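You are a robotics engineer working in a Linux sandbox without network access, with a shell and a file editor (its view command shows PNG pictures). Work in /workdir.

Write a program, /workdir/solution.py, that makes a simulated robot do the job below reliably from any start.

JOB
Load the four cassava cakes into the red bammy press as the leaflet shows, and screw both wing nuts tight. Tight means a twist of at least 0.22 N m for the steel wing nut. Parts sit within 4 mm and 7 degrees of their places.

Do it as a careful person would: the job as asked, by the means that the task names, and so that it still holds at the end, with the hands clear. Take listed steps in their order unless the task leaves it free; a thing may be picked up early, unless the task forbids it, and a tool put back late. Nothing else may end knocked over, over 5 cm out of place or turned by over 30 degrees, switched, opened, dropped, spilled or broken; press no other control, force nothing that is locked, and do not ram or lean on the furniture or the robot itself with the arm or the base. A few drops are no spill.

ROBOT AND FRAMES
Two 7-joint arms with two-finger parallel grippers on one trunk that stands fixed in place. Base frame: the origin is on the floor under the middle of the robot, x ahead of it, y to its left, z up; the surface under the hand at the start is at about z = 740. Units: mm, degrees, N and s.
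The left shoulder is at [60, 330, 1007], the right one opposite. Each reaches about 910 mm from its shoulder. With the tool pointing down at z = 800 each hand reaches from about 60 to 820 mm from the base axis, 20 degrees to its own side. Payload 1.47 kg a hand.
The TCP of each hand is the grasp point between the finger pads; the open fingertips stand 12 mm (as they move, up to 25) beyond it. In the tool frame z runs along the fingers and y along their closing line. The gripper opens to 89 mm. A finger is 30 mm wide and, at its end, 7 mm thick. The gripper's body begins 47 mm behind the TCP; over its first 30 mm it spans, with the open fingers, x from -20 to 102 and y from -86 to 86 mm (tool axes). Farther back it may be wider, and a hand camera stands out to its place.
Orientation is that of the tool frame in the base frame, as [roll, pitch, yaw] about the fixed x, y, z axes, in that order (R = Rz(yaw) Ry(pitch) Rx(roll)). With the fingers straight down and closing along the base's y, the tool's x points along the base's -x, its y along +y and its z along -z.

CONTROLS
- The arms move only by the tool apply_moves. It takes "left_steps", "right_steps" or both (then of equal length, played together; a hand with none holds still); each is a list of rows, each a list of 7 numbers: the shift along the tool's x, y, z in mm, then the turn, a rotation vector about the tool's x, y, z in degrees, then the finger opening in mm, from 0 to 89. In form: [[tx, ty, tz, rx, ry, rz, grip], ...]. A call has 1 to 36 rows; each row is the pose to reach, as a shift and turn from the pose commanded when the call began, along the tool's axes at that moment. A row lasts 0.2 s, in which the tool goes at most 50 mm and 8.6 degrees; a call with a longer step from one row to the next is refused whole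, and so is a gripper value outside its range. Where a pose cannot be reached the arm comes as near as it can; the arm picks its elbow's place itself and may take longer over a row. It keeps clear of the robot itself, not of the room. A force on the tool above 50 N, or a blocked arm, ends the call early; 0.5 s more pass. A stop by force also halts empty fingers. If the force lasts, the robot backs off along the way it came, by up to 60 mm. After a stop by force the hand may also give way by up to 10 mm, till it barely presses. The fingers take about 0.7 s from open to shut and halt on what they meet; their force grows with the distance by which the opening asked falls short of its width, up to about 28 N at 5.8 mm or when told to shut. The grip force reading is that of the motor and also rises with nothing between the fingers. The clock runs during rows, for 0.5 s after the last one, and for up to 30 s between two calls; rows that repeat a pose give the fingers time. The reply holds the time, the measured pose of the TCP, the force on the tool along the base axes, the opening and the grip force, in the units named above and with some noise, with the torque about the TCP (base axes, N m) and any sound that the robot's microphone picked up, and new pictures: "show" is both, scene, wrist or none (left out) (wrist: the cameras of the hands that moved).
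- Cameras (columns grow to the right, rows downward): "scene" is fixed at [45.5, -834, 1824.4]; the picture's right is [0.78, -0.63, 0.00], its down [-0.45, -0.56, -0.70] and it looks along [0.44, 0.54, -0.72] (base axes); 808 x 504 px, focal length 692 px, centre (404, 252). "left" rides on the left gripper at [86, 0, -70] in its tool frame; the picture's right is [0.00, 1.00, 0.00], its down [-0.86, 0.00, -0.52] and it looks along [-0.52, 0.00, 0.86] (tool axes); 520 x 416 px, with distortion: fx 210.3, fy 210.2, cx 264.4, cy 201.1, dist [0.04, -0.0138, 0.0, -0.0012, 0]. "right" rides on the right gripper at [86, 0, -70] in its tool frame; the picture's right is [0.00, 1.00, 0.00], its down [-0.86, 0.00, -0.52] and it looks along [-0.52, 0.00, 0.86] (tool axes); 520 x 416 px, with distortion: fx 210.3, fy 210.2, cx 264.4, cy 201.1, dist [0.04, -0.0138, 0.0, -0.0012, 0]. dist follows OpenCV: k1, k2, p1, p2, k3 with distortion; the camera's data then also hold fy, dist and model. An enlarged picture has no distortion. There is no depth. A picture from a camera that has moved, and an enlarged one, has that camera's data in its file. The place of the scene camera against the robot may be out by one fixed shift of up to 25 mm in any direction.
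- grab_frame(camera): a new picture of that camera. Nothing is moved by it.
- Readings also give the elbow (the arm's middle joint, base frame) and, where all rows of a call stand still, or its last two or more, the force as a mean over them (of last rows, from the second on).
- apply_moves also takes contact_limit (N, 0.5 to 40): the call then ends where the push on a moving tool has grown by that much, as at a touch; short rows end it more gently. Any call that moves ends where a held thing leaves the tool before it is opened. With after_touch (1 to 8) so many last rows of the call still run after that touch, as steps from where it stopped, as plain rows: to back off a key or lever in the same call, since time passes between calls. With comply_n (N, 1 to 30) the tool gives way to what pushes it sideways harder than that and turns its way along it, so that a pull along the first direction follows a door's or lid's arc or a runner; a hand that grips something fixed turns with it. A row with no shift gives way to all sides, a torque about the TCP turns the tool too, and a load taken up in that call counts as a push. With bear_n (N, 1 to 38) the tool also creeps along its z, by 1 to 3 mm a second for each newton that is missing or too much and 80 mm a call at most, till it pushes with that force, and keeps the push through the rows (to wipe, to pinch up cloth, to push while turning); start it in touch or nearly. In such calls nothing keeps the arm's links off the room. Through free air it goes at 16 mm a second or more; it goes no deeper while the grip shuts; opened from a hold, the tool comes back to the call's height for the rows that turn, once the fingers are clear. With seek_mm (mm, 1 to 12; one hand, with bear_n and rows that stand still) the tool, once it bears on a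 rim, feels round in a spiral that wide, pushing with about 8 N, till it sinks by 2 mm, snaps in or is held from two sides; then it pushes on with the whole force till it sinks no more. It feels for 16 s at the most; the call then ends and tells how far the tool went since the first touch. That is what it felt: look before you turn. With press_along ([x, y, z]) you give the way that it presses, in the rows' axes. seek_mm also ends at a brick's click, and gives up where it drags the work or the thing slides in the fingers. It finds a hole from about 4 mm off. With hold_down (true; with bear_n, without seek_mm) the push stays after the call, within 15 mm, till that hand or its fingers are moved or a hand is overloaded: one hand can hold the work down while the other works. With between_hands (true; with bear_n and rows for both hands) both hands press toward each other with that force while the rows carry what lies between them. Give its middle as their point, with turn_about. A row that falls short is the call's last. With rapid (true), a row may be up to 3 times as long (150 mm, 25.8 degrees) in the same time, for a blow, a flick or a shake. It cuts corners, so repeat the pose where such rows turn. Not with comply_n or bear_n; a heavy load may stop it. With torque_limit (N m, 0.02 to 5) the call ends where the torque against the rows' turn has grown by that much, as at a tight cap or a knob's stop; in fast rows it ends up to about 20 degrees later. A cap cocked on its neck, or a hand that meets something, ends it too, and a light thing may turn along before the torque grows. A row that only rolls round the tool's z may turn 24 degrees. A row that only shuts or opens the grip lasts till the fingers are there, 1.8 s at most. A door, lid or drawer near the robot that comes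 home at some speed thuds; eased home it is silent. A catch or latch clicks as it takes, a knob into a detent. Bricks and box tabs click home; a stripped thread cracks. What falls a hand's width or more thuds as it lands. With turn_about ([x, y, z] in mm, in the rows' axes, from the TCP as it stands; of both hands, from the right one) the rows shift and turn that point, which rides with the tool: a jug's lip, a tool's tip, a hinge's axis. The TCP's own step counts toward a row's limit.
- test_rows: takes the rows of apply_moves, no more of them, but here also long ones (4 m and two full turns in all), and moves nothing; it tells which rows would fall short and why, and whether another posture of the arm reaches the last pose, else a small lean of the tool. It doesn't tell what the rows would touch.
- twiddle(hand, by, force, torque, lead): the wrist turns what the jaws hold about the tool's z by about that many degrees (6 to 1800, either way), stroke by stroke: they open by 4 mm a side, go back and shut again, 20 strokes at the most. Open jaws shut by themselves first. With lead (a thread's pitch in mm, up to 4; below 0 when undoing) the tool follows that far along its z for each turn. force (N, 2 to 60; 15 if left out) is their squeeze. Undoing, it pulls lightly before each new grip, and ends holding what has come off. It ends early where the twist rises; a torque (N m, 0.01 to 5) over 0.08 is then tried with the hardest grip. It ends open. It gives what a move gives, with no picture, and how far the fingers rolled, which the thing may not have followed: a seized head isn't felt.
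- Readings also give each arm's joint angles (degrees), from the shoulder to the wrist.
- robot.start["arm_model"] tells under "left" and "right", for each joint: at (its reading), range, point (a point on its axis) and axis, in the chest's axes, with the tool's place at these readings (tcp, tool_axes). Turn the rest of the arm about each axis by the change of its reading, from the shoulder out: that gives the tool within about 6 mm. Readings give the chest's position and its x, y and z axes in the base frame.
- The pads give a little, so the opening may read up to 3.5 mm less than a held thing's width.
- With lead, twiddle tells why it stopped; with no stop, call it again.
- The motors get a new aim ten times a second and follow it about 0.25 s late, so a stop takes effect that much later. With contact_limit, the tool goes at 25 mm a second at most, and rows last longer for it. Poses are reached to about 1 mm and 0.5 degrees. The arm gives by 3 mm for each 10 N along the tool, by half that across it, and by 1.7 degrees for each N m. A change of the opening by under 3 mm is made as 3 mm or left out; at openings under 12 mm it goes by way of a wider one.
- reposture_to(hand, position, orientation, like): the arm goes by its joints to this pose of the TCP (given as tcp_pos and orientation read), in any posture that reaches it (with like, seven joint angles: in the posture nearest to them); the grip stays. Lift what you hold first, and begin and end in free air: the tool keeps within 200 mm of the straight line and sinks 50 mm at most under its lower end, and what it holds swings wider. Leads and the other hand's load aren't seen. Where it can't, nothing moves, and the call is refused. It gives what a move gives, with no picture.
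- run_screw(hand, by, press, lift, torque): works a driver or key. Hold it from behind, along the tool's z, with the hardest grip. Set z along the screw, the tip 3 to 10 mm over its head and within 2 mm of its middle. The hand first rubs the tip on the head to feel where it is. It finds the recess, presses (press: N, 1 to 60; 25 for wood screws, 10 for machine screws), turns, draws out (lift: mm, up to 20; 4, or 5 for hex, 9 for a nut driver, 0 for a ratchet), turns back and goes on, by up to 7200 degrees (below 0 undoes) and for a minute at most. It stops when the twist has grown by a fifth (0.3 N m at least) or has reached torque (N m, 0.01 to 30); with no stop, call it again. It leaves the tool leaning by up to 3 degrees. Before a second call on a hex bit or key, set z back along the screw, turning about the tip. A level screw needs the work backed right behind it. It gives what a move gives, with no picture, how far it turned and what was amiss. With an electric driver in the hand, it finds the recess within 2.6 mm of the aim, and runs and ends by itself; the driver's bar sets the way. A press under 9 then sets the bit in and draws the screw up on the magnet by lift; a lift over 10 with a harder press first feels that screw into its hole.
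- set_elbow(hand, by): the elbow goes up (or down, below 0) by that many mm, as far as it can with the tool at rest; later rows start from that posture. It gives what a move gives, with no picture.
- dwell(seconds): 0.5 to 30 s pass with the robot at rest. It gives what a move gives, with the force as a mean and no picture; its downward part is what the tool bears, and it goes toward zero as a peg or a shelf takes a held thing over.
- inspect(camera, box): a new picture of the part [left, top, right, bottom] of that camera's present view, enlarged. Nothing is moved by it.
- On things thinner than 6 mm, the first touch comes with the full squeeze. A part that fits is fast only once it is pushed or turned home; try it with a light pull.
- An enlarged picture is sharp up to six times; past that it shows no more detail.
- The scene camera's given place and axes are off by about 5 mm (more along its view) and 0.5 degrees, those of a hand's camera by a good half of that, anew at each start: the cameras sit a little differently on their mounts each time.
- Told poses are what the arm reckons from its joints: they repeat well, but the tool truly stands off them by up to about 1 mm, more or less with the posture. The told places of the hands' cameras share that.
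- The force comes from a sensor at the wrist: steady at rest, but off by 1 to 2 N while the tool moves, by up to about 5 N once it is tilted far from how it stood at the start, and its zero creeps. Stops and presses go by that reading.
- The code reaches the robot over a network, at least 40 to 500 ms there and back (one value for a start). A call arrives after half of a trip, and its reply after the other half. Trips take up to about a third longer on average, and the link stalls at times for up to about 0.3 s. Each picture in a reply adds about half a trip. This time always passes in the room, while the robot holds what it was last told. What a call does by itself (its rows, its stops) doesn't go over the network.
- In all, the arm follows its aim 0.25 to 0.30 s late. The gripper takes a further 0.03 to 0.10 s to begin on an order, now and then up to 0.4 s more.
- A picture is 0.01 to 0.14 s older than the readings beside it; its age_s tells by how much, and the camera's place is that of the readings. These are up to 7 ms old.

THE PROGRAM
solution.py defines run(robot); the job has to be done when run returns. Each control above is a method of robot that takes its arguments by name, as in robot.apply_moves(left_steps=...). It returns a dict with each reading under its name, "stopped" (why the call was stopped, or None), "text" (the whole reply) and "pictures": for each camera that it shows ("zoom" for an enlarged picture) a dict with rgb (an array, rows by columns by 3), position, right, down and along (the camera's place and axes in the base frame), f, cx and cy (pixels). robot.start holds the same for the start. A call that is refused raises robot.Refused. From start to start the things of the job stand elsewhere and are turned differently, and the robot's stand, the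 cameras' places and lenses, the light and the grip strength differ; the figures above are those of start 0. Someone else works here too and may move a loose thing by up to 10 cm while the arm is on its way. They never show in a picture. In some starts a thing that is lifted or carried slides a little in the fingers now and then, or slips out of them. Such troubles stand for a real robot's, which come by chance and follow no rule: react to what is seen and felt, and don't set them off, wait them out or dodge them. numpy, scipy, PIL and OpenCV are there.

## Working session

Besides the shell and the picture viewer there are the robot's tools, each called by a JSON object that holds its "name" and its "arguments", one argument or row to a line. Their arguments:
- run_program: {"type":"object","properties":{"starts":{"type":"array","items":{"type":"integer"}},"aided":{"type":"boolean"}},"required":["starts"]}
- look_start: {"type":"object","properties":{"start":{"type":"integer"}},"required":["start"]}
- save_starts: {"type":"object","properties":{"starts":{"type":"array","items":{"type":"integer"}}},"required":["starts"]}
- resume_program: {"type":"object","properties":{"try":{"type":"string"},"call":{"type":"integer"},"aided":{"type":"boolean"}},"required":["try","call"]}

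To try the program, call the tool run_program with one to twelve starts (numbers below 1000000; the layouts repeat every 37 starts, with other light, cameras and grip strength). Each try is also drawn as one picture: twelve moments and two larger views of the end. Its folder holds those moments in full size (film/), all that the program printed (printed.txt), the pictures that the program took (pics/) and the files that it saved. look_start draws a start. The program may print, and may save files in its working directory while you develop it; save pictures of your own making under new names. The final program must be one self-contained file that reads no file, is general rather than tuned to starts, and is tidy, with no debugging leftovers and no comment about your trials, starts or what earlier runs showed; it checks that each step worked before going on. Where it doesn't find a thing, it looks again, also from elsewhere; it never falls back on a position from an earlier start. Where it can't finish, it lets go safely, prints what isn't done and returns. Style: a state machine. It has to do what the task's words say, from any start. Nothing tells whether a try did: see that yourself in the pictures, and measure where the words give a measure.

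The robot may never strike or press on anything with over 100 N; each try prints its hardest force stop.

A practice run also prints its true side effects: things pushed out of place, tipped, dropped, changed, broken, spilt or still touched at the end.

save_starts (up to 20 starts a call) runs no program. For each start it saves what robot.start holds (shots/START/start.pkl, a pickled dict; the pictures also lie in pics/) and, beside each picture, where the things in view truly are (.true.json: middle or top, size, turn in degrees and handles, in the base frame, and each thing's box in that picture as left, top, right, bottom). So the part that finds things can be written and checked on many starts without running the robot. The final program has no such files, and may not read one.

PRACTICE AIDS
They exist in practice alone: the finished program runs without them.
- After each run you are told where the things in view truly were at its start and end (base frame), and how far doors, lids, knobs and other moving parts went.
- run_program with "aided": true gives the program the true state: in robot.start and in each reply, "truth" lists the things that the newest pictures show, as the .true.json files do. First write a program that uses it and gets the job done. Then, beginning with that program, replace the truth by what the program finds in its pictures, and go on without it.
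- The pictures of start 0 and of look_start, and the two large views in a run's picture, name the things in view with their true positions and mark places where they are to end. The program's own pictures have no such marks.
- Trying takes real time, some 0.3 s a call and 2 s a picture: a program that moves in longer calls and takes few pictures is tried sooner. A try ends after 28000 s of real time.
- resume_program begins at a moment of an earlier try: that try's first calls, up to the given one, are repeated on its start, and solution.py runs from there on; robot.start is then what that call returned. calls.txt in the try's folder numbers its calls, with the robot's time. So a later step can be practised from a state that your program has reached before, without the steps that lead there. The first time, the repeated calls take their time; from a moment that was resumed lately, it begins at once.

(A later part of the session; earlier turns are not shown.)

```bash
cd /workdir; ls; ls runs | tail -30; wc -l src/*.py
```

```text
dev
pics
runs
shots
solution.py
src
start0
tmp_a.py
tmp_b.py
view
026_start46
026_start48
026_start49
026_start50
026_start51
026_start75
027_start112
027_start74
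027_start78
027_start79
027_start81
027_start82
027_start83
027_start84
027_start85
027_start86
027_start89
027_start93
028_start113
028_start114
028_start117
028_start124
028_start125
028_start127
028_start128
028_start129
028_start152
028_start159
028_start79
028_start89
   134 src/a_head.py
   210 src/b_shapes.py
   168 src/c_view.py
   409 src/d_world.py
   271 src/e_hand.py
   295 src/f_plan.py
   472 src/g_job.py
  1959 total
```

```bash
cd /workdir; cat src/g_job.py
```

```text
# ---------------------------------------------------------------- the job

# Places on the table over which the hands look, and the halves of the picture that they enlarge.
SURVEY = {"left": ((470, 260), (770, 220)), "right": ((480, -130), (780, -170), (720, -540), (460, -520))}
SURVEY_TWISTS = ((18.0, 25.0), (310.0, 320.0), (50.0, 65.0), (160.0, 180.0, 200.0))
TILES = ((10, 15, 270, 223), (250, 15, 510, 223))
ANY_TWIST = np.arange(40.0, 321.0, 20.0)

# The fingers shut on a cake in steps, and hold it with about 3 N.
CAKE_OPENINGS = (45.0, 41.0, 37.0)
# How far over its seat a part's foot may stop and still be in.
SEATING = {"ring": 3.0, "cake": 3.5, "plunger": 5.0, "bar": 4.0, "nut": 1.8}
# A nut is turned by its hub; it may slip by the backlash before the pads meet its wings.
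HUB, NUT_OPENING, BACKLASH = 18.0, 52.0, 24.0
BAR_TOP = FOOT["bar"] + 18
# The twist (N m) at which the nuts are left, and the most that is used to draw a high bar home.
TIGHT, TIGHTEST = 0.5, 0.8
# The job is given up after so many steps in which no part has gone in.
PATIENCE = 70


class Job:
    """The state machine: each state does one step and gives the name of the next."""

    def __init__(self, robot):
        self.robot, self.world, readings = robot, World(), dict(robot.start)
        self.hands = [Hand(robot, name, readings, self.world) for name in ("right", "left")]
        self.planner = Planner(self.world, self.hands)
        self.hand, self.move, self.held = self.hands[0], None, None
        self.focus, self.lost, self.wedged = None, None, None
        self.surveys, self.steps, self.misses, self.nudges = 0, 0, 0, 0
        self.run_down, self.tight, self.torque, self.reviewed = set(), set(), TIGHT, False

    def run(self, state="survey"):
        while state:
            stage(self, state)  #dev
            self.steps += 1
            try:
                state = getattr(self, state)() if self.steps < PATIENCE + 20 * (self.held is not None) else None
            except (Trouble, self.robot.Refused) as trouble:
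                print(f"Step '{state}' did not work out: {trouble}")
                note("TROUBLE", trouble)  #dev
                self.misses += 1
                state = "recover" if state != "recover" else "choose" if self.held is None else "let_go"
        self.finish()

    def use(self, hand):
        """Gives this hand the table to itself."""
        for other in self.hands:
            if other is not hand:
                other.park()
        if hand.winding > (60 if hand is self.hand and self.surveys else 20):
            hand.park()
        self.hand = hand

    def seat(self, part):
        """Books a part as being in its place."""
        self.world.parts = [other for other in self.world.parts
                            if other.slot is not None or np.linalg.norm(other.middle - part.middle) > 15] + [part]
        self.steps, self.nudges, self.planner.spoilt = 0, 0, []

    # Finding

    def survey(self):
        """Looks over the whole table, and measures the cameras on the press the first time."""
        views, twists = [], SURVEY_TWISTS[self.surveys % len(SURVEY_TWISTS)]
        self.steps += 12
        for hand in reversed(self.hands):
            self.use(hand)
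            for point in SURVEY[hand.name]:
                pose = hand.viewpoint(np.array([*point, TABLE]), 420, twists, 10)
                if pose:
                    hand.travel(pose, 89)
                    views += [(hand, hand.view(tile)) for tile in TILES]
        self.surveys += 1
        if not all(hand.calibrated for hand in self.hands):
            self.world.find_fixtures([view for _, view in views])
            if "press" not in self.world.fixtures:
                return "survey"
            self.world.find_bar([view for _, view in views])
            for hand in self.hands:
                if not hand.calibrated:
                    self.use(hand)
                    hand.calibrate(0.7 if any(other.calibrated for other in self.hands) else 8)
                    note("calibrated", hand.name, hand.calibrated, hand.correction, self.world.press.p)  #dev
        views = [view.correct(hand.correction) for hand, view in views]
        self.world.find_fixtures(views)
        self.world.find_bar(views)
        for view in views:
            self.world.observe(view)
        for view, kind in product(views, self.world.missing()):
            if kind != "bar":
                self.world.find_small_things(view, kind)
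        note("missing", self.world.missing(), " ".join(f"{p.kind[0]}{p.middle[:2].round().astype(int)}{round(p.pose.lean)}" for p in self.world.loose()))  #dev
        return "choose"

    def search(self):
        """Looks round the place where a part was lost, from up to three sides."""
        kind, twists = self.lost, ANY_TWIST
        for distance, radius in ((400, 330),) * 2 if kind == "bar" else ((230, 125), (330, 190), (230, 125)):
            options = [(hand, hand.viewpoint(self.focus, distance, twists))
                       for hand in sorted(self.hands, key=lambda hand: hand is not self.hand)]
            hand, pose = next((option for option in options if option[1]), (None, None))
            if hand is None:
                continue
            self.use(hand)
            hand.travel(pose, 89)
            twists = twists[np.abs(twists - hand.twist) > 50]
            view = hand.look(self.focus, radius)
            draw(view, SHAPES["press"], self.world.press)  #dev
            for slot in self.world.free_slots(kind) if kind == self.next_kind() else ():
                part = self.world.in_slot(view, kind, slot)
                if part:
                    self.seat(part)
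                elif kind == "cake" and self.world.filled(view, slot) and self.nudges < 4:
                    self.wedged = slot
                    return "nudge"
            if kind == "bar":
                self.world.find_bar([view])
            self.world.observe(view)
            if kind != "bar":
                self.world.find_small_things(view, kind)
            note("missing", self.world.missing())  #dev
            if kind not in self.world.missing() or not len(twists):
                break
        return "choose"

    def next_kind(self):
        return next((kind for kind in COUNT if self.world.free_slots(kind)), None)

    def choose(self):
        kind = self.next_kind()
        if kind is None:
            return "screw"
        self.move = self.planner.plan(kind) if self.world.loose(kind) else None
        if self.move is None:
            return "survey"
        self.misses = 0
        note("move", self.move.part.kind, self.move.hand.name, self.move.slot, round(self.move.cost), self.move.part.middle, round(self.move.part.pose.lean), "tilt", round(180 - self.move.pick.lean), round(180 - self.move.place.lean))  #dev
        return "fetch"

    # Moving a part

    def fetch(self):
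        """Looks at the part from close by, and takes it."""
        move, hand, part = self.move, self.move.hand, self.move.part
        self.focus, self.lost = part.middle, part.kind
        if is_round(part.kind, part.pose):
            part.pose = Pose(part.pose.p, about_z(heading(move.pick.R[:, 1]) - 90))
        self.planner.spoilt.append(move.pick)
        self.use(hand)
        if part.kind == "bar" and move.slot is not None:
            self.sight_studs()
        hand.travel(move.pick.raised(HOVER), move.opening)
        before, part.sharpness = part.pose, 0.0
        view = hand.look(part.middle, 180 if part.kind == "bar" else 95)
        self.world.observe(view)
        draw(view, part.shape, part.pose)  #dev
        if part.last_view is not view:
            note("pick shift [0 0 0] False")  #dev
            self.world.parts = [other for other in self.world.parts if other is not part]
            return "search" if part.kind in self.world.missing() else "choose"
        change = turn_vector(part.pose.R @ before.R.T)
        pick = move.pick.turned(about_z(change[2]), self.focus).shifted(part.middle - self.focus)
        pick = pick.raised(np.clip(move.pick.p[2] - pick.p[2], -2, 2))
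        around, above = hand.gaps(pick.p[None], pick.R[None], move.opening, part)
        note("pick shift", pick.p - move.pick.p, change.round(), "gap", round(around.min(), 1))  #dev
        if around.min() < 0 or above.min() < -0.5 or flat_norm(change) > 12 or abs(change[2]) > 15:
            return "choose"
        hand.go_straight(pick.raised(42))
        hand.settle(pick.raised(42), 0.7)
        if hand.lower(pick, 6, 4) > 2:
            raise Trouble(f"the fingers met something on their way to the {part.kind}")
        for opening in CAKE_OPENINGS if part.kind == "cake" else (move.width - 9,):
            hand.set_opening(opening, rows=3)
        self.world.parts.remove(part)
        if not hand.gripping or part.kind != "cake" and not -6 < hand.read("opening") - move.width < 3:
            raise Trouble(f"the fingers missed the {part.kind}")
        across = hand.pose.R[:, 1]
        self.held = hand.pose.inverse() @ part.pose.shifted(across * dot(hand.pose.p - pick.p, across))
        return "carry"

    def sight_studs(self):
        """Measures the studs from where the hand is going to hold the bar, which will hide them."""
        hand, press, shifts = self.hand, self.world.press, []
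        hand.travel(self.move.place.raised(50), 89)
        studs = sorted((press((x, 0, STUD_TOP - TABLE)) for x in STUDS), key=lambda stud: flat_distance(stud, hand.pose.p))
        for stud in studs:
            view = hand.look(stud - 25 * UP, 40)
            screens = self.world.screens(stud, but=[SHAPES["press"]])
            fit = view.locate(SHAPES["stud"], [Pose(stud)], 3, (3, 3, 0.01, 0.01, 0.01, 0.01), screens)
            note("stud", round(fit.quality, 2), fit.count, fit.pose.p - stud)  #dev
            draw(view, SHAPES["stud"], fit.pose, screens)  #dev
            if fit.quality < 0.5:
                break
            shifts.append(fit.pose.p - stud)
        if shifts:
            along = studs[1] - studs[0]
            angle = wrap(heading(along + shifts[-1] - shifts[0]) - heading(along))
            self.world.fixtures["press"] = press.turned(about_z(angle), studs[0]).shifted(shifts[0] * (1, 1, 0))

    def carry(self):
        move, part = self.move, self.move.part
        foot = (move.place @ self.held).p[2]
        above = 50 if move.slot is None else RIM[part.kind] + 26 - foot
        self.hand.travel(move.place.raised(above), load=self.held(skin(part.shape.solids, 12)))
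        return "set_down" if move.slot is None else "set_in"

    def measure_held(self):
        """Finds how the part sits in the fingers; gives the picture (None if unclear) and whether it has shifted."""
        hand, kind = self.hand, self.move.part.kind
        if not hand.gripping:
            raise Trouble(f"the {kind} has left the fingers")
        tool, shape = hand.pose, SHAPES["squeezed cake" if kind == "cake" and self.move.width > 30 else kind]
        expected, freedom = tool @ self.held, (3, 0.7, 3, 1.5, 6, 0.1 if kind == "cake" else 2)
        if kind == "bar":
            view = hand.look(expected((np.sign(expected.local(tool.p)[0]) * 125, 0, 0)), 80)
        else:
            view = hand.look(expected(shape.middle) - 14 * UP, 56)
        fit = view.fit(shape, expected, freedom, frame=tool.R, reaches=(2.5, 1.6, 1.0, 0.7))
        if fit.quality < 0.8:
            rolls = (-20, -10, 0, 10, 20) if kind == "nut" else (0,)
            poses = [(expected @ Pose(np.zeros(3), about_z(roll))).turned(turn(pitch * tool.R[:, 1]), tool.p).raised(-drop)
                     for roll, pitch, drop in product(rolls, range(-24, 25, 6), np.arange(-3, 13, 1.5))]
            fit = max(fit, view.locate(shape, poses, 3, freedom, frame=tool.R), key=lambda fit: fit.quality)
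        note("held", round(fit.quality, 2), fit.count, tool.local(fit.pose.p) - self.held.p, "lean", round(fit.pose.lean, 1))  #dev
        draw(view, shape, fit.pose)  #dev
        if fit.quality < FAIR_FIT or not looks_like(view, kind, fit.pose):
            return None, False
        self.held = tool.inverse() @ fit.pose
        return view, angle_between(fit.pose.axis, expected.axis) > 6

    def measure_seat(self, view):
        """Where the held part is to sit, as this picture shows its seat, its ring or its stud."""
        kind, slot = self.move.part.kind, self.move.slot
        screens = [(SHAPES[kind], self.hand.pose @ self.held)]
        if kind in ("cake", "plunger"):
            self.world.sight_ring(view, slot, screens)
        seat = self.world.slot_pose(kind, slot)
        if kind not in ("ring", "nut"):
            return seat
        shape, start = SHAPES["seat" if kind == "ring" else "stud"], Pose([*seat.p[:2], RIM[kind]])
        screens += [(part.shape, part.pose) for part in self.world.parts if part.slot is not None]
        fit = view.locate(shape, [start], 5, (3, 3, 0.8, 0.01, 0.01, 0.01), screens)
        note("target", round(fit.quality, 2), fit.count, fit.pose.p - start.p)  #dev
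        draw(view, shape, fit.pose, screens, True)  #dev
        return seat.shifted(fit.pose.p - start.p) if fit.quality > FAIR_FIT else seat

    def change_goal(self, to_slot):
        move = self.planner.replan(self.move, self.held, to_slot)
        note("new goal", move and (move.slot, move.place.p, round(180 - move.place.lean)))  #dev
        self.move = move or self.move
        return "carry"

    def set_in(self):
        """Lines the part up with its place by one picture of both, and lowers it gently."""
        hand, move, kind = self.hand, self.move, self.move.part.kind
        view, shifted = self.measure_held()
        if shifted or view is None:
            return self.change_goal(shifted)
        seat = self.measure_seat(view)
        held = stood_up(hand.pose @ self.held)
        yaw = wrap(2 * (heading(seat.R[:, 0]) - heading(held.R[:, 0]))) / 2 if kind == "bar" else 0.0
        place = Pose(seat.p, about_z(yaw) @ held.R) @ self.held.inverse()
        entry = place.raised(RIM[kind] + 3 - FOOT[kind])
        hand.go_straight(entry, 6)
        hand.settle(entry)
        lift = max(0.0, FINGER_FLOOR[kind] - lowest_finger(place, move.width))
        force, step = (2.5, 0.7) if kind == "cake" else (4, 0.7 if kind == "nut" else 1.5)
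        hand.lower(place.raised(lift or -2), force, step)
        note("lowered: off", hand.pose.p - place.raised(lift).p, "lift", round(lift, 1))  #dev
        if kind == "bar" and hand.pose.p[2] - place.p[2] < SEATING[kind]:
            hand.wiggle()
            hand.lower(place.raised(-2), force, step)
            note("wiggled: off", hand.pose.p - place.p)  #dev
        if kind != "cake" and hand.pose.p[2] - place.p[2] - lift > SEATING[kind]:
            hand.seek(4)
            note("sought: off", hand.pose.p - place.raised(lift).p)  #dev
        if hand.pose.p[2] - place.p[2] - lift > SEATING[kind]:
            raise Trouble(f"the {kind} does not go in")
        return "release"

    def set_down(self):
        """Puts the part on the table, to be taken again in a better way."""
        hand, move, part = self.hand, self.move, self.move.part
        view, shifted = self.measure_held()
        if shifted or view is None:
            return self.change_goal(False) if shifted else "let_go"
        held = move.place @ self.held
        floor = self.world.floor(held.p)
        height = min(held(part.shape.corners)[:, 2].min(), lowest_finger(move.place, move.width) - 1.5) - floor
        hand.go_straight(move.place.raised(7 - height), 12)
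        left = hand.lower(move.place.raised(-0.5 - height), 3, 1.0)
        note("set down: left", round(left, 1))  #dev
        held = hand.pose @ self.held
        pose = part.shape.resting(stood_up(held).R if held.lean < 42 else held.R, held(part.shape.middle), floor)
        self.world.parts.append(Part(part.kind, pose))
        return "release"

    def let_go(self):
        """Lowers a part that it cannot see, or can take nowhere, onto whatever is under it."""
        hand = self.hand
        self.move = self.move._replace(slot=None)
        hand.lower(hand.pose.raised(TABLE + 2 - lowest_finger(hand.pose, self.move.width)), 3, 3)
        return "release"

    def release(self):
        hand = self.hand
        self.focus = (hand.pose @ self.held)(self.move.part.shape.middle)
        hand.set_opening(self.move.width + 8)
        self.held, start = None, hand.pose
        hand.go(straight(start, start.raised(12), 4) + straight(start.raised(12), start.raised(60), 16))
        return "check"

    def check(self):
        """Looks whether the part has stayed where it was let go."""
        kind, slot = self.move.part.kind, self.move.slot
        if slot is None:
            self.world.observe(self.hand.look(self.focus, 95))
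            return "search" if kind in self.world.missing() else "choose"
        seat = self.world.slot_pose(kind, slot)
        view = self.hand.look(seat(SHAPES[kind].middle), 200 if kind == "bar" else 50)
        part = self.world.in_slot(view, kind, slot)
        if part:
            self.seat(part)
            return "choose"
        if kind == "cake" and self.world.filled(view, slot):
            self.wedged = slot
            return "nudge"
        return "search"

    def nudge(self):
        """Presses a cake that is wedged in its ring down flat, lightly, with the shut fingers."""
        seat = self.world.slot_pose("cake", self.wedged)
        flat = Pose([*seat.p[:2], FOOT["plunger"] + fingertip(0)], tool_axes(0.0, 0.0))
        hand, tool = self.planner.upright_stance(flat.raised(30), ALL_ROUND, 20)
        self.nudges += 1
        self.use(hand)
        hand.travel(tool, 0)
        hand.settle(tool)
        left = hand.lower(tool.raised(-31), min(3 + self.nudges, 5.5), 0.7)
        note("nudged: left", round(left, 1))  #dev
        hand.go_straight(tool.raised(25), 12)
        hand.set_opening(70)
        part = self.world.in_slot(hand.look(seat.p + 15 * UP, 50), "cake", self.wedged)
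        if part:
            self.seat(part)
            return "choose"
        self.focus, self.lost = seat.p, "cake"
        return "search"

    def recover(self):
        """Draws back; tries again with a part that is still in the fingers, or else looks for it."""
        hand = self.hand
        if self.held is not None and hand.gripping:
            hand.follow(straight(hand.pose, hand.pose.raised(np.clip(940 - hand.pose.p[2], 1, 32)), 6))
            if self.misses > 4:
                return "let_go"
            return self.change_goal(False) if self.misses >= 2 else "carry"
        if self.held is not None:
            self.focus, self.held = (hand.pose @ self.held).p * (1, 1, 0) + PLATE_TOP * UP, None
        if hand.asked < 80:
            hand.set_opening(max(hand.asked, hand.read("opening")) + 12)
        hand.follow(straight(hand.pose, hand.pose.raised(np.clip(940 - hand.pose.p[2], 10, HOVER)), 10))
        return "search" if self.lost in self.world.missing() else "choose"

    # Screwing

    def measure_nut(self, slot):
        """Finds how a nut is turned and how far down its stud it has come."""
        nut = self.world.seated("nut")[slot]
        view = self.hand.look(nut.middle, 40)
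        poses = [Pose(nut.pose.p, about_z(angle)).raised(rise) for angle in range(0, 180, 4) for rise in (-4, -2, 0, 2, 4)]
        fit = view.locate(nut.shape, poses, 2, (1.5, 1.5, 3, 2, 2, 20))
        note("nut", slot, round(fit.quality, 2), fit.count, fit.pose.p, round(heading(fit.pose.R[:, 0])), "lean", round(fit.pose.lean, 1))  #dev
        draw(view, nut.shape, fit.pose)  #dev
        if fit.quality < FAIR_FIT:
            self.world.parts.remove(nut)
            self.focus, self.lost = nut.middle, "nut"
            raise Trouble("the nut is not on its stud")
        nut.pose = stood_up(fit.pose)
        return nut.pose.p[2]

    def over_nut(self, nut):
        """The hand, and its pose, whose pads close on the nut's hub with the wings between them."""
        tool = Pose(nut.pose.p + (5 + fingertip(HUB)) * UP, tool_axes(heading(nut.pose.R[:, 0]), 0.0))
        return self.planner.upright_stance(tool, np.array([0.0, 180.0]), NUT_OPENING, nut)

    def turn_nut(self, slot, lowest, step, torque):
        """Screws a nut down to the lowest height by half turns; gives the angle if it gets tight before."""
        nut = self.world.seated("nut")[slot]
        hand, tool = self.over_nut(nut)
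        self.use(hand)
        hand.travel(tool.raised(45), NUT_OPENING)
        wanted = (self.measure_nut(slot) - lowest) / THREAD_PITCH * 360
        tool = min((Pose(nut.pose.p + (5 + fingertip(HUB)) * UP, tool_axes(heading(nut.pose.R[:, 0]) + half, 0.0))
                    for half in (0, 180)), key=lambda pose: pose.gap(hand.pose)[1])
        hand.go_straight(tool.raised(24), 10)
        hand.settle(tool.raised(24), 0.7)
        if hand.lower(tool, 5, 3) > 2:
            raise Trouble("the fingers met something on their way to the nut")
        turned, tight = 0.0, False
        while not tight and turned < wanted - 10:
            if turned:
                hand.roll(-180, 22.5, torque)
                hand.settle(Pose(tool.p - THREAD_PITCH * turned / 360 * UP, hand.pose.R), 0.9)
            hand.set_opening(HUB - 9)
            if not -4 < hand.read("opening") - HUB < 8:
                raise Trouble("the fingers missed the nut")
            before = hand.twist
            tight = hand.roll(np.clip(100 + hand.side * (before - 180), 15, wanted - turned + 5), step, torque)
            turned += abs(hand.twist - before) + 0.1
            hand.set_opening(NUT_OPENING)
        note("turned", round(turned), "of", round(wanted), tight)  #dev
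        nut.pose = nut.pose.raised(-THREAD_PITCH * turned / 360)
        hand.go_straight(hand.pose.raised(45), 10)
        self.measure_nut(slot)
        return turned if tight else None

    def screw(self):
        """Runs both nuts down until they are nearly on the bar, so that it stays level."""
        for slot in sorted(set(self.world.seated("nut")) - self.run_down, reverse=self.hand.side > 0):
            self.turn_nut(slot, BAR_TOP + 0.5, 22.5, 0.7 * TIGHT)
            self.run_down.add(slot)
        return "tighten"

    def tighten(self):
        """Tightens the nuts evenly and in turn, until neither gives any more and the bar is home."""
        nuts = self.world.seated("nut")
        slot = max(set(nuts) - self.tight, key=lambda slot: nuts[slot].pose.p[2])
        even = min(nut.pose.p[2] for nut in nuts.values()) - 1.2
        self.steps += 2
        turned = self.turn_nut(slot, BAR_TOP - 4 if self.tight else max(even, BAR_TOP - 4), 5, self.torque)
        if turned is None:
            self.tight = set()
            return "tighten"
        if nuts[slot].pose.p[2] > BAR_TOP + 4:
            raise Trouble("the nut is stuck above the bar")
        self.tight = {slot} | (self.tight if turned < BACKLASH + 25 else set())
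        if len(self.tight) < len(nuts):
            return "tighten"
        if max(nut.pose.p[2] for nut in nuts.values()) > BAR_TOP + 0.7 and self.torque < TIGHTEST:
            self.tight, self.torque = set(), TIGHTEST
            return "tighten"
        return "review"

    def review(self):
        """Draws back to where the hand's camera sees the whole press, and checks the bar."""
        hand, middle = self.hands[0], self.world.slot_pose("bar", 0).p
        self.use(hand)
        hand.travel(hand.viewpoint(middle, 350, np.arange(230.0, 311, 20)) or hand.parking, 89)
        self.reviewed = self.world.in_slot(hand.look(middle, 200), "bar", 0) is not None
        return None

    def finish(self):
        """Tells what is not done, and in that case takes the hands out of the way."""
        undone = [f"{kind} {slot + 1} is not in its place" for kind in COUNT for slot in self.world.free_slots(kind)]
        undone += [f"nut {slot + 1} is not tight" for slot in range(COUNT["nut"]) if slot not in self.tight]
        if not undone:
            print("The press is loaded and both nuts are tight" + ("." if self.reviewed else "; the last look was unclear."))
            return
        print("Not done: " + "; ".join(undone) + ".")
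        for hand in self.hands:
            try:
                hand.set_opening(max(hand.asked, hand.read("opening") + 10))
                hand.park()
            except (Trouble, self.robot.Refused) as trouble:
                print(f"The {hand.name} arm stays where it is: {trouble}")


def run(robot):
    Job(robot).run()
```

```bash
cd /workdir; cat src/e_hand.py; cat dev/seg.sh; cat dev/tr.py
```

```text
# ---------------------------------------------------------------- the arms

class Trouble(Exception):
    """A step did not work out; the job looks again and goes on from what it then sees."""


def tool_axes(yaw, tilt):
    """Fingers down with the camera trailing the heading yaw; tilt leans the fingers toward it."""
    return about_z(yaw) @ turn(np.multiply.outer(tilt, [0.0, -1.0, 0.0])) @ np.diag([-1.0, 1.0, -1.0])


def straight(start, end, step):
    """Poses along the straight way from one pose to another, at most step mm apart."""
    vector = turn_vector(start.R.T @ end.R)
    count = int(max(np.linalg.norm(end.p - start.p) / step, np.linalg.norm(vector) / min(step, 7))) + 1
    return [Pose(start.p + (end.p - start.p) * s, start.R @ turn(vector * s)) for s in np.arange(1, count + 1) / count]


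class Hand:
    """One arm with its gripper and camera."""

    def __init__(self, robot, name, readings, world):
        self.robot, self.name, self.readings, self.world = robot, name, readings, world
        self.side = 1 if name == "left" else -1
        self.shoulder = np.add(readings["chest position"], (60, 330 * self.side, 0))
        self.asked = min(89.0, self.read("opening"))
        self.correction, self.calibrated = np.zeros(6), False
        place = self.shoulder + (500, 250 * self.side, 50)
        self.parking = Pose(place, tool_axes(heading(place - self.shoulder) + 90 * self.side, 0.0))

    def read(self, name):
        return self.readings[f"{self.name}_{name}"]

    @property
    def pose(self):
        return Pose(self.read("tcp_pos"), Rotation.from_euler("xyz", self.read("orientation"), degrees=True).as_matrix())

    def command(self, control, **arguments):
        reply = getattr(self.robot, control)(**arguments)
        self.readings.update(reply)
        return reply

    @property
    def gripping(self):
        return self.read("gripper_force") > 0.6

    # Reach

    def twist_of(self, positions, axes):
        """The tool's yaw against the arm's bearing, 0 to 360 over the range of the last joint."""
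        return self.side * (heading(axes[..., 1]) - 90 - heading(positions - self.shoulder)) % 360

    @property
    def twist(self):
        joint = 180 + self.read("joint angles")[6]
        return joint + wrap(self.twist_of(self.pose.p, self.pose.R) - joint)

    @property
    def winding(self):
        """How far the upper arm has wound out of the posture with the elbow on top."""
        return abs(self.read("joint angles")[2])

    def slack(self, positions, axes):
        """How far tool poses lie inside the arm's range, in mm or degrees; below 0 is outside."""
        z = axes[..., 2]
        wrist = positions - 247 * z - self.shoulder
        outward = toward(heading(wrist))
        forearm = outward
        for _ in range(3):
            inward = unit(dot(forearm, z)[..., None] * z - forearm)
            arm = wrist + 76 * inward
            length = np.linalg.norm(arm, axis=-1)
            drop = (np.arccos(np.clip((length ** 2 + 351 ** 2 - 298 ** 2) / (2 * 351 * length), -1, 1))
                    + np.radians(12.7) - np.arcsin(arm[..., 2] / length))[..., None]
            forearm = toward(heading(arm)) * np.cos(drop) - UP * np.sin(drop)
        return np.minimum.reduce([
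            638 - length, flat_norm(arm) - 190, flat_norm(wrist + self.shoulder) - 290,
            3 * (angle_between(axes[..., 0], inward) - 10), 3 * (angle_between(z, forearm) - 18),
            angle_between(inward, outward) - 85])

    def gaps(self, positions, axes, opening, without=None, load=None, swept=False):
        """For each tool pose, the free room round each point of the hand and of its load."""
        points, room = hand_points(round(opening), swept)
        if load is not None:
            points, room = np.vstack([points, load]), np.r_[room, np.zeros(len(load))]
        cloud = positions[:, None] + points @ np.swapaxes(axes, 1, 2)
        return self.world.distance(cloud, 26, without) - room, cloud[..., 2] - TABLE - room

    # Moving

    def follow(self, poses, **options):
        """Moves through the poses; gives the reason if the robot stopped on the way."""
        poses = list(poses)
        while poses:
            here, rows = self.pose, [np.zeros(6)]
            while poses and len(rows) <= 36:
                row = np.r_[here.local(poses[0].p), turn_vector(here.R.T @ poses[0].R)]
                if len(rows) > 1 and (np.linalg.norm(row[3:]) > 150 or np.linalg.norm(row[3:] - rows[-1][3:]) > 8.5):
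                    break
                rows.append(row)
                poses.pop(0)
            steps = [[*map(float, row), float(self.asked)] for row in rows[1:]]
            stopped = self.command("apply_moves", **{f"{self.name}_steps": steps}, **options)["stopped"]
            if stopped:
                return stopped
        return None

    def go(self, poses):
        """Follows the poses through free air and checks that it has arrived."""
        stopped = self.follow([*poses, poses[-1]])
        distance, angle = self.pose.gap(poses[-1])
        if stopped or distance > 5 or angle > 3:
            raise Trouble(stopped or f"the {self.name} arm fell {distance:.0f} mm and {angle:.0f} degrees short")

    def go_straight(self, goal, step=20):
        self.go(straight(self.pose, goal, step))

    def settle(self, goal, tolerance=0.35):
        """Takes out what is left of the level distance to the goal."""
        for _ in range(3):
            if flat_distance(self.pose.p, goal.p) > tolerance:
                self.go([goal])

    def lower(self, goal, force, step=1.5):
        """Goes down gently until it is at the goal or meets this force; gives what is left."""
        self.follow(straight(self.pose, goal, step), contact_limit=force)
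        return self.pose.p[2] - goal.p[2]

    def seek(self, width):
        """Bears down lightly and feels round in a spiral for the hole under what it holds."""
        down = (-UP @ self.pose.R).tolist()
        self.follow([self.pose] * 2, bear_n=4.5, seek_mm=width, press_along=down)

    def wiggle(self):
        """Bears down a little and sways what it holds, so that it slips off a ledge."""
        pose = self.pose.raised(-1)
        swayed = [pose.turned(about_z(angle), pose.p) for angle in (0.8, -0.8)]
        swayed += [pose.shifted(side * pose.R[:, 1]) for side in (1.3, -1.3)]
        self.follow([*(pose for pose in swayed for _ in range(3)), pose])

    def roll(self, by, step, torque):
        """Turns the hand about its axis along the thread; tells whether this torque stopped it."""
        angles = np.linspace(0, by, min(36, int(abs(by) / step) + 1) + 1)[1:].tolist()
        steps = [[0.0, 0.0, max(0.0, angle) / 360 * THREAD_PITCH, 0.0, 0.0, angle, self.asked] for angle in angles]
        stopped = self.command("apply_moves", **{f"{self.name}_steps": steps}, torque_limit=torque)["stopped"]
        if stopped and "torque" not in stopped:
            raise Trouble(stopped)
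        return bool(stopped)

    def set_opening(self, opening, rows=1):
        self.asked = float(np.clip(opening, 0, 89))
        self.follow([self.pose] * rows)

    def travel(self, goal, opening=None, load=None):
        """Rises, swings round the shoulder as low as is safe, and sinks to the goal."""
        opening = self.asked if opening is None else opening
        start = self.pose
        way = self.way(start, goal, max(opening, self.read("opening")), load)
        rise = straight(start, way[0], 20) + way[:1] if way[0].p[2] > start.p[2] + 1 else []
        if rise and opening != self.asked:
            self.go(rise)
            rise = []
        self.asked = opening
        sink = way[-1:] + straight(way[-1], goal, 20) if way[-1].p[2] > goal.p[2] + 1 else []
        self.go(rise + way + sink)

    def way(self, start, goal, opening, load):
        def described(pose, twist):
            offset = pose.p - self.shoulder
            yaw = heading(offset) + self.side * twist
            tilt = np.degrees(np.arctan2(pose.axis @ toward(yaw), -pose.axis[2]))
            return np.r_[heading(offset), flat_norm(offset), twist, tilt, turn_vector(tool_axes(yaw, tilt).T @ pose.R)]

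        a, b = described(start, self.twist), described(goal, self.twist_of(goal.p, goal.R))
        least = min(0.0, self.slack(start.p, start.R), self.slack(goal.p, goal.R)) - 2
        fine = np.linspace(0, 1, 400)[:, None]
        early, late, first, middle, last = (np.clip(n * fine - k, 0, 1) for n, k in ((2, 0), (2, 1), (3, 0), (3, 1), (3, 2)))
        # When the twist changes, when the old tilt goes and when the new one comes.
        timings = ((fine, fine, fine), (early, early, early), (late, late, late), (middle, first, last))
        options = sorted((z + 0.2 * bulge + 2 * arch + 8 * timing, z, bulge, arch, timing)
                         for z in np.arange(min(start.p[2], goal.p[2]), 1150, 12)
                         for bulge, arch in product((0, 80, 170), (0, 80)) for timing in range(len(timings)))
        shapes, bow = {}, np.sin(np.pi * fine)
        for _, z, bulge, arch, timing in options:
            if (bulge, timing) not in shapes:
                twisted, gone, come = timings[timing]
                values = (a * (1 - np.hstack([fine, fine, twisted, *[gone] * 4]))
                          + b * np.hstack([fine, fine, twisted, *[come] * 4]))
                radius = values[:, 1:2] - bulge * bow
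                shapes[bulge, timing] = (self.shoulder + toward(values[:, 0]) * radius,
                                         tool_axes(values[:, 0] + self.side * values[:, 2], values[:, 3]) @ turn(values[:, 4:]))
            positions, axes = shapes[bulge, timing]
            positions[:, 2] = np.linspace(max(z, start.p[2]), max(z, goal.p[2]), len(fine)) + arch * bow[:, 0]
            turned = np.linalg.norm(np.diff(axes, axis=0), axis=(1, 2)) / np.radians(6.5) / np.sqrt(2)
            progress = np.r_[0, np.cumsum(np.maximum(np.linalg.norm(np.diff(positions, axis=0), axis=1) / 32, turned))]
            rows = np.searchsorted(progress, np.linspace(0, progress[-1], int(progress[-1]) + 2)).clip(max=len(fine) - 1)
            positions, axes = positions[rows], axes[rows]
            if self.slack(positions, axes).min() > least:
                around, above = self.gaps(positions, axes, opening, load=load, swept=True)
                if around.min() > 11 and above.min() > 50:
                    return [Pose(p, R) for p, R in zip(positions, axes)]
        raise Trouble(f"the {self.name} arm has no free way")

    def untangle(self):
        """Brings the joints back to their usual posture, at the parking place."""
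        orientation = Rotation.from_matrix(self.parking.R).as_euler("xyz", degrees=True)
        self.command("reposture_to", hand=self.name, position=self.parking.p.tolist(),
                     orientation=orientation.tolist(), like=[-27.0, 12.0, 0.0, 85.0, 0.0, 80.0, -90.0])

    def park(self):
        if self.pose.gap(self.parking)[0] > 10 and not (self.winding > 20 and self.pose.p[2] > 1040):
            self.travel(self.parking)
        if self.winding > 20:
            self.untangle()

    # Looking

    def view(self, box):
        reply = self.robot.inspect(camera=self.name, box=[int(value) for value in box])
        fingers = Shape(finger_solids(self.read("opening")) + PALM)
        return View(reply["pictures"]["zoom"], self.correction, [(fingers, self.pose)])

    def look(self, point, radius):
        """An enlarged picture of what lies within the radius of this point."""
        there = (self.pose @ Pose(CAMERA_PLACE, CAMERA_AXES)).local(point)
        half = np.array([5, 4]) * np.clip(round(radius * CAMERA_FOCAL / there[2] / 4), 9, 52)
        centre = np.clip((there[:2] / there[2] * CAMERA_FOCAL + CAMERA_CENTRE).round(), half, CAMERA_SIZE - half)
        return self.view([*(centre - half), *(centre + half)])

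    def viewpoint(self, point, distance, twists, slant=20):
        """The easiest pose from which the camera sees the point that far off the tool's axis."""
        twists, tilts = (grid.ravel() for grid in np.meshgrid(twists, np.arange(-30.0, 31, 10)))
        axes = tool_axes(heading(point - self.shoulder) + self.side * twists, tilts)
        positions = point - axes @ (CAMERA_PLACE + distance * turn([0, -slant, 0]) @ UP)
        around, above = self.gaps(positions, axes, 89, swept=True)
        slack = self.slack(positions, axes)
        costs = np.abs(tilts) + np.maximum(0, 25 - slack) + 0.05 * np.abs(self.twist_of(positions, axes) - self.twist)
        costs[(slack < 0) | (around.min(1) < 12) | (above.min(1) < 55)] = np.inf
        best = costs.argmin()
        return Pose(positions[best], axes[best]) if np.isfinite(costs[best]) else None

    def calibrate(self, trust):
        """Finds how the camera sits on the hand, from the press's drain holes seen from three sides.

        The press's pose is fitted along, within trust (mm) of where it was thought to be.
        """
        press, sightings = self.world.press, []
        point = press([np.clip(press.local(self.shoulder)[0] - 20, -1, 1) * 33, 0, PLATE_TOP - TABLE])
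        for first in (20, 100, 180, 260):
            pose = self.viewpoint(point, 200, np.arange(first, first + 51, 10.0)) if len(sightings) < 3 else None
            if pose:
                self.travel(pose)
                view = self.look(point, 110)
                places, pixels = drain_holes(view, press)
                sightings += [(view, places, pixels)] * (len(places) >= 9)
        if not sightings:
            return

        def moved(x):
            return Pose(press.p + (x[6], x[7], 0), about_z(x[8]) @ press.R)

        def misses(x):
            found = [(view.correct(x[:6]).project(moved(x)(places)) - pixels).ravel() for view, places, pixels in sightings]
            return np.concatenate([*found, 0.7 * x / (4, 4, 4, 0.5, 0.5, 0.5, trust, trust, trust / 8)])

        x = least_squares(misses, np.zeros(9), loss="soft_l1", f_scale=0.5).x
        if np.median(np.abs(misses(x))) < 1:
            self.correction, self.calibrated = x[:6], True
            self.world.fixtures["press"] = moved(x)


#!/bin/bash
awk -F'[][]' -v a=$2 -v b=$3 '$2>=a && $2<=b' /workdir/runs/$1/log.txt | sed -E 's/ q \[[^]]*\]//; s/stopped in row ([0-9]+) \((left|right) hand\): /r\1 /' | cut -c1-${4:-170}
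# tr.py RUN n [n...] : true parts at these inspect calls
import sys,glob
R=glob.glob('/workdir/runs/'+sys.argv[1]+'*')[0]
T={int(l.split()[0]):eval(l.split(' ',1)[1]) for l in open(R+'/truth.txt')}
kinds=[a for a in sys.argv[2:] if not a.isdigit()]
for n in [int(a) for a in sys.argv[2:] if a.isdigit()]:
    k=min(T,key=lambda k:(abs(k-n),k))
    print(k,' '.join(f"{a[0]}({c[0]:.0f},{c[1]:.0f},{c[2]:.0f}"+(f" t{t}" if t else '')+")" for a,c,y,t in sorted(T[k]) if (a in kinds if kinds else a not in('leaflet',))))
```

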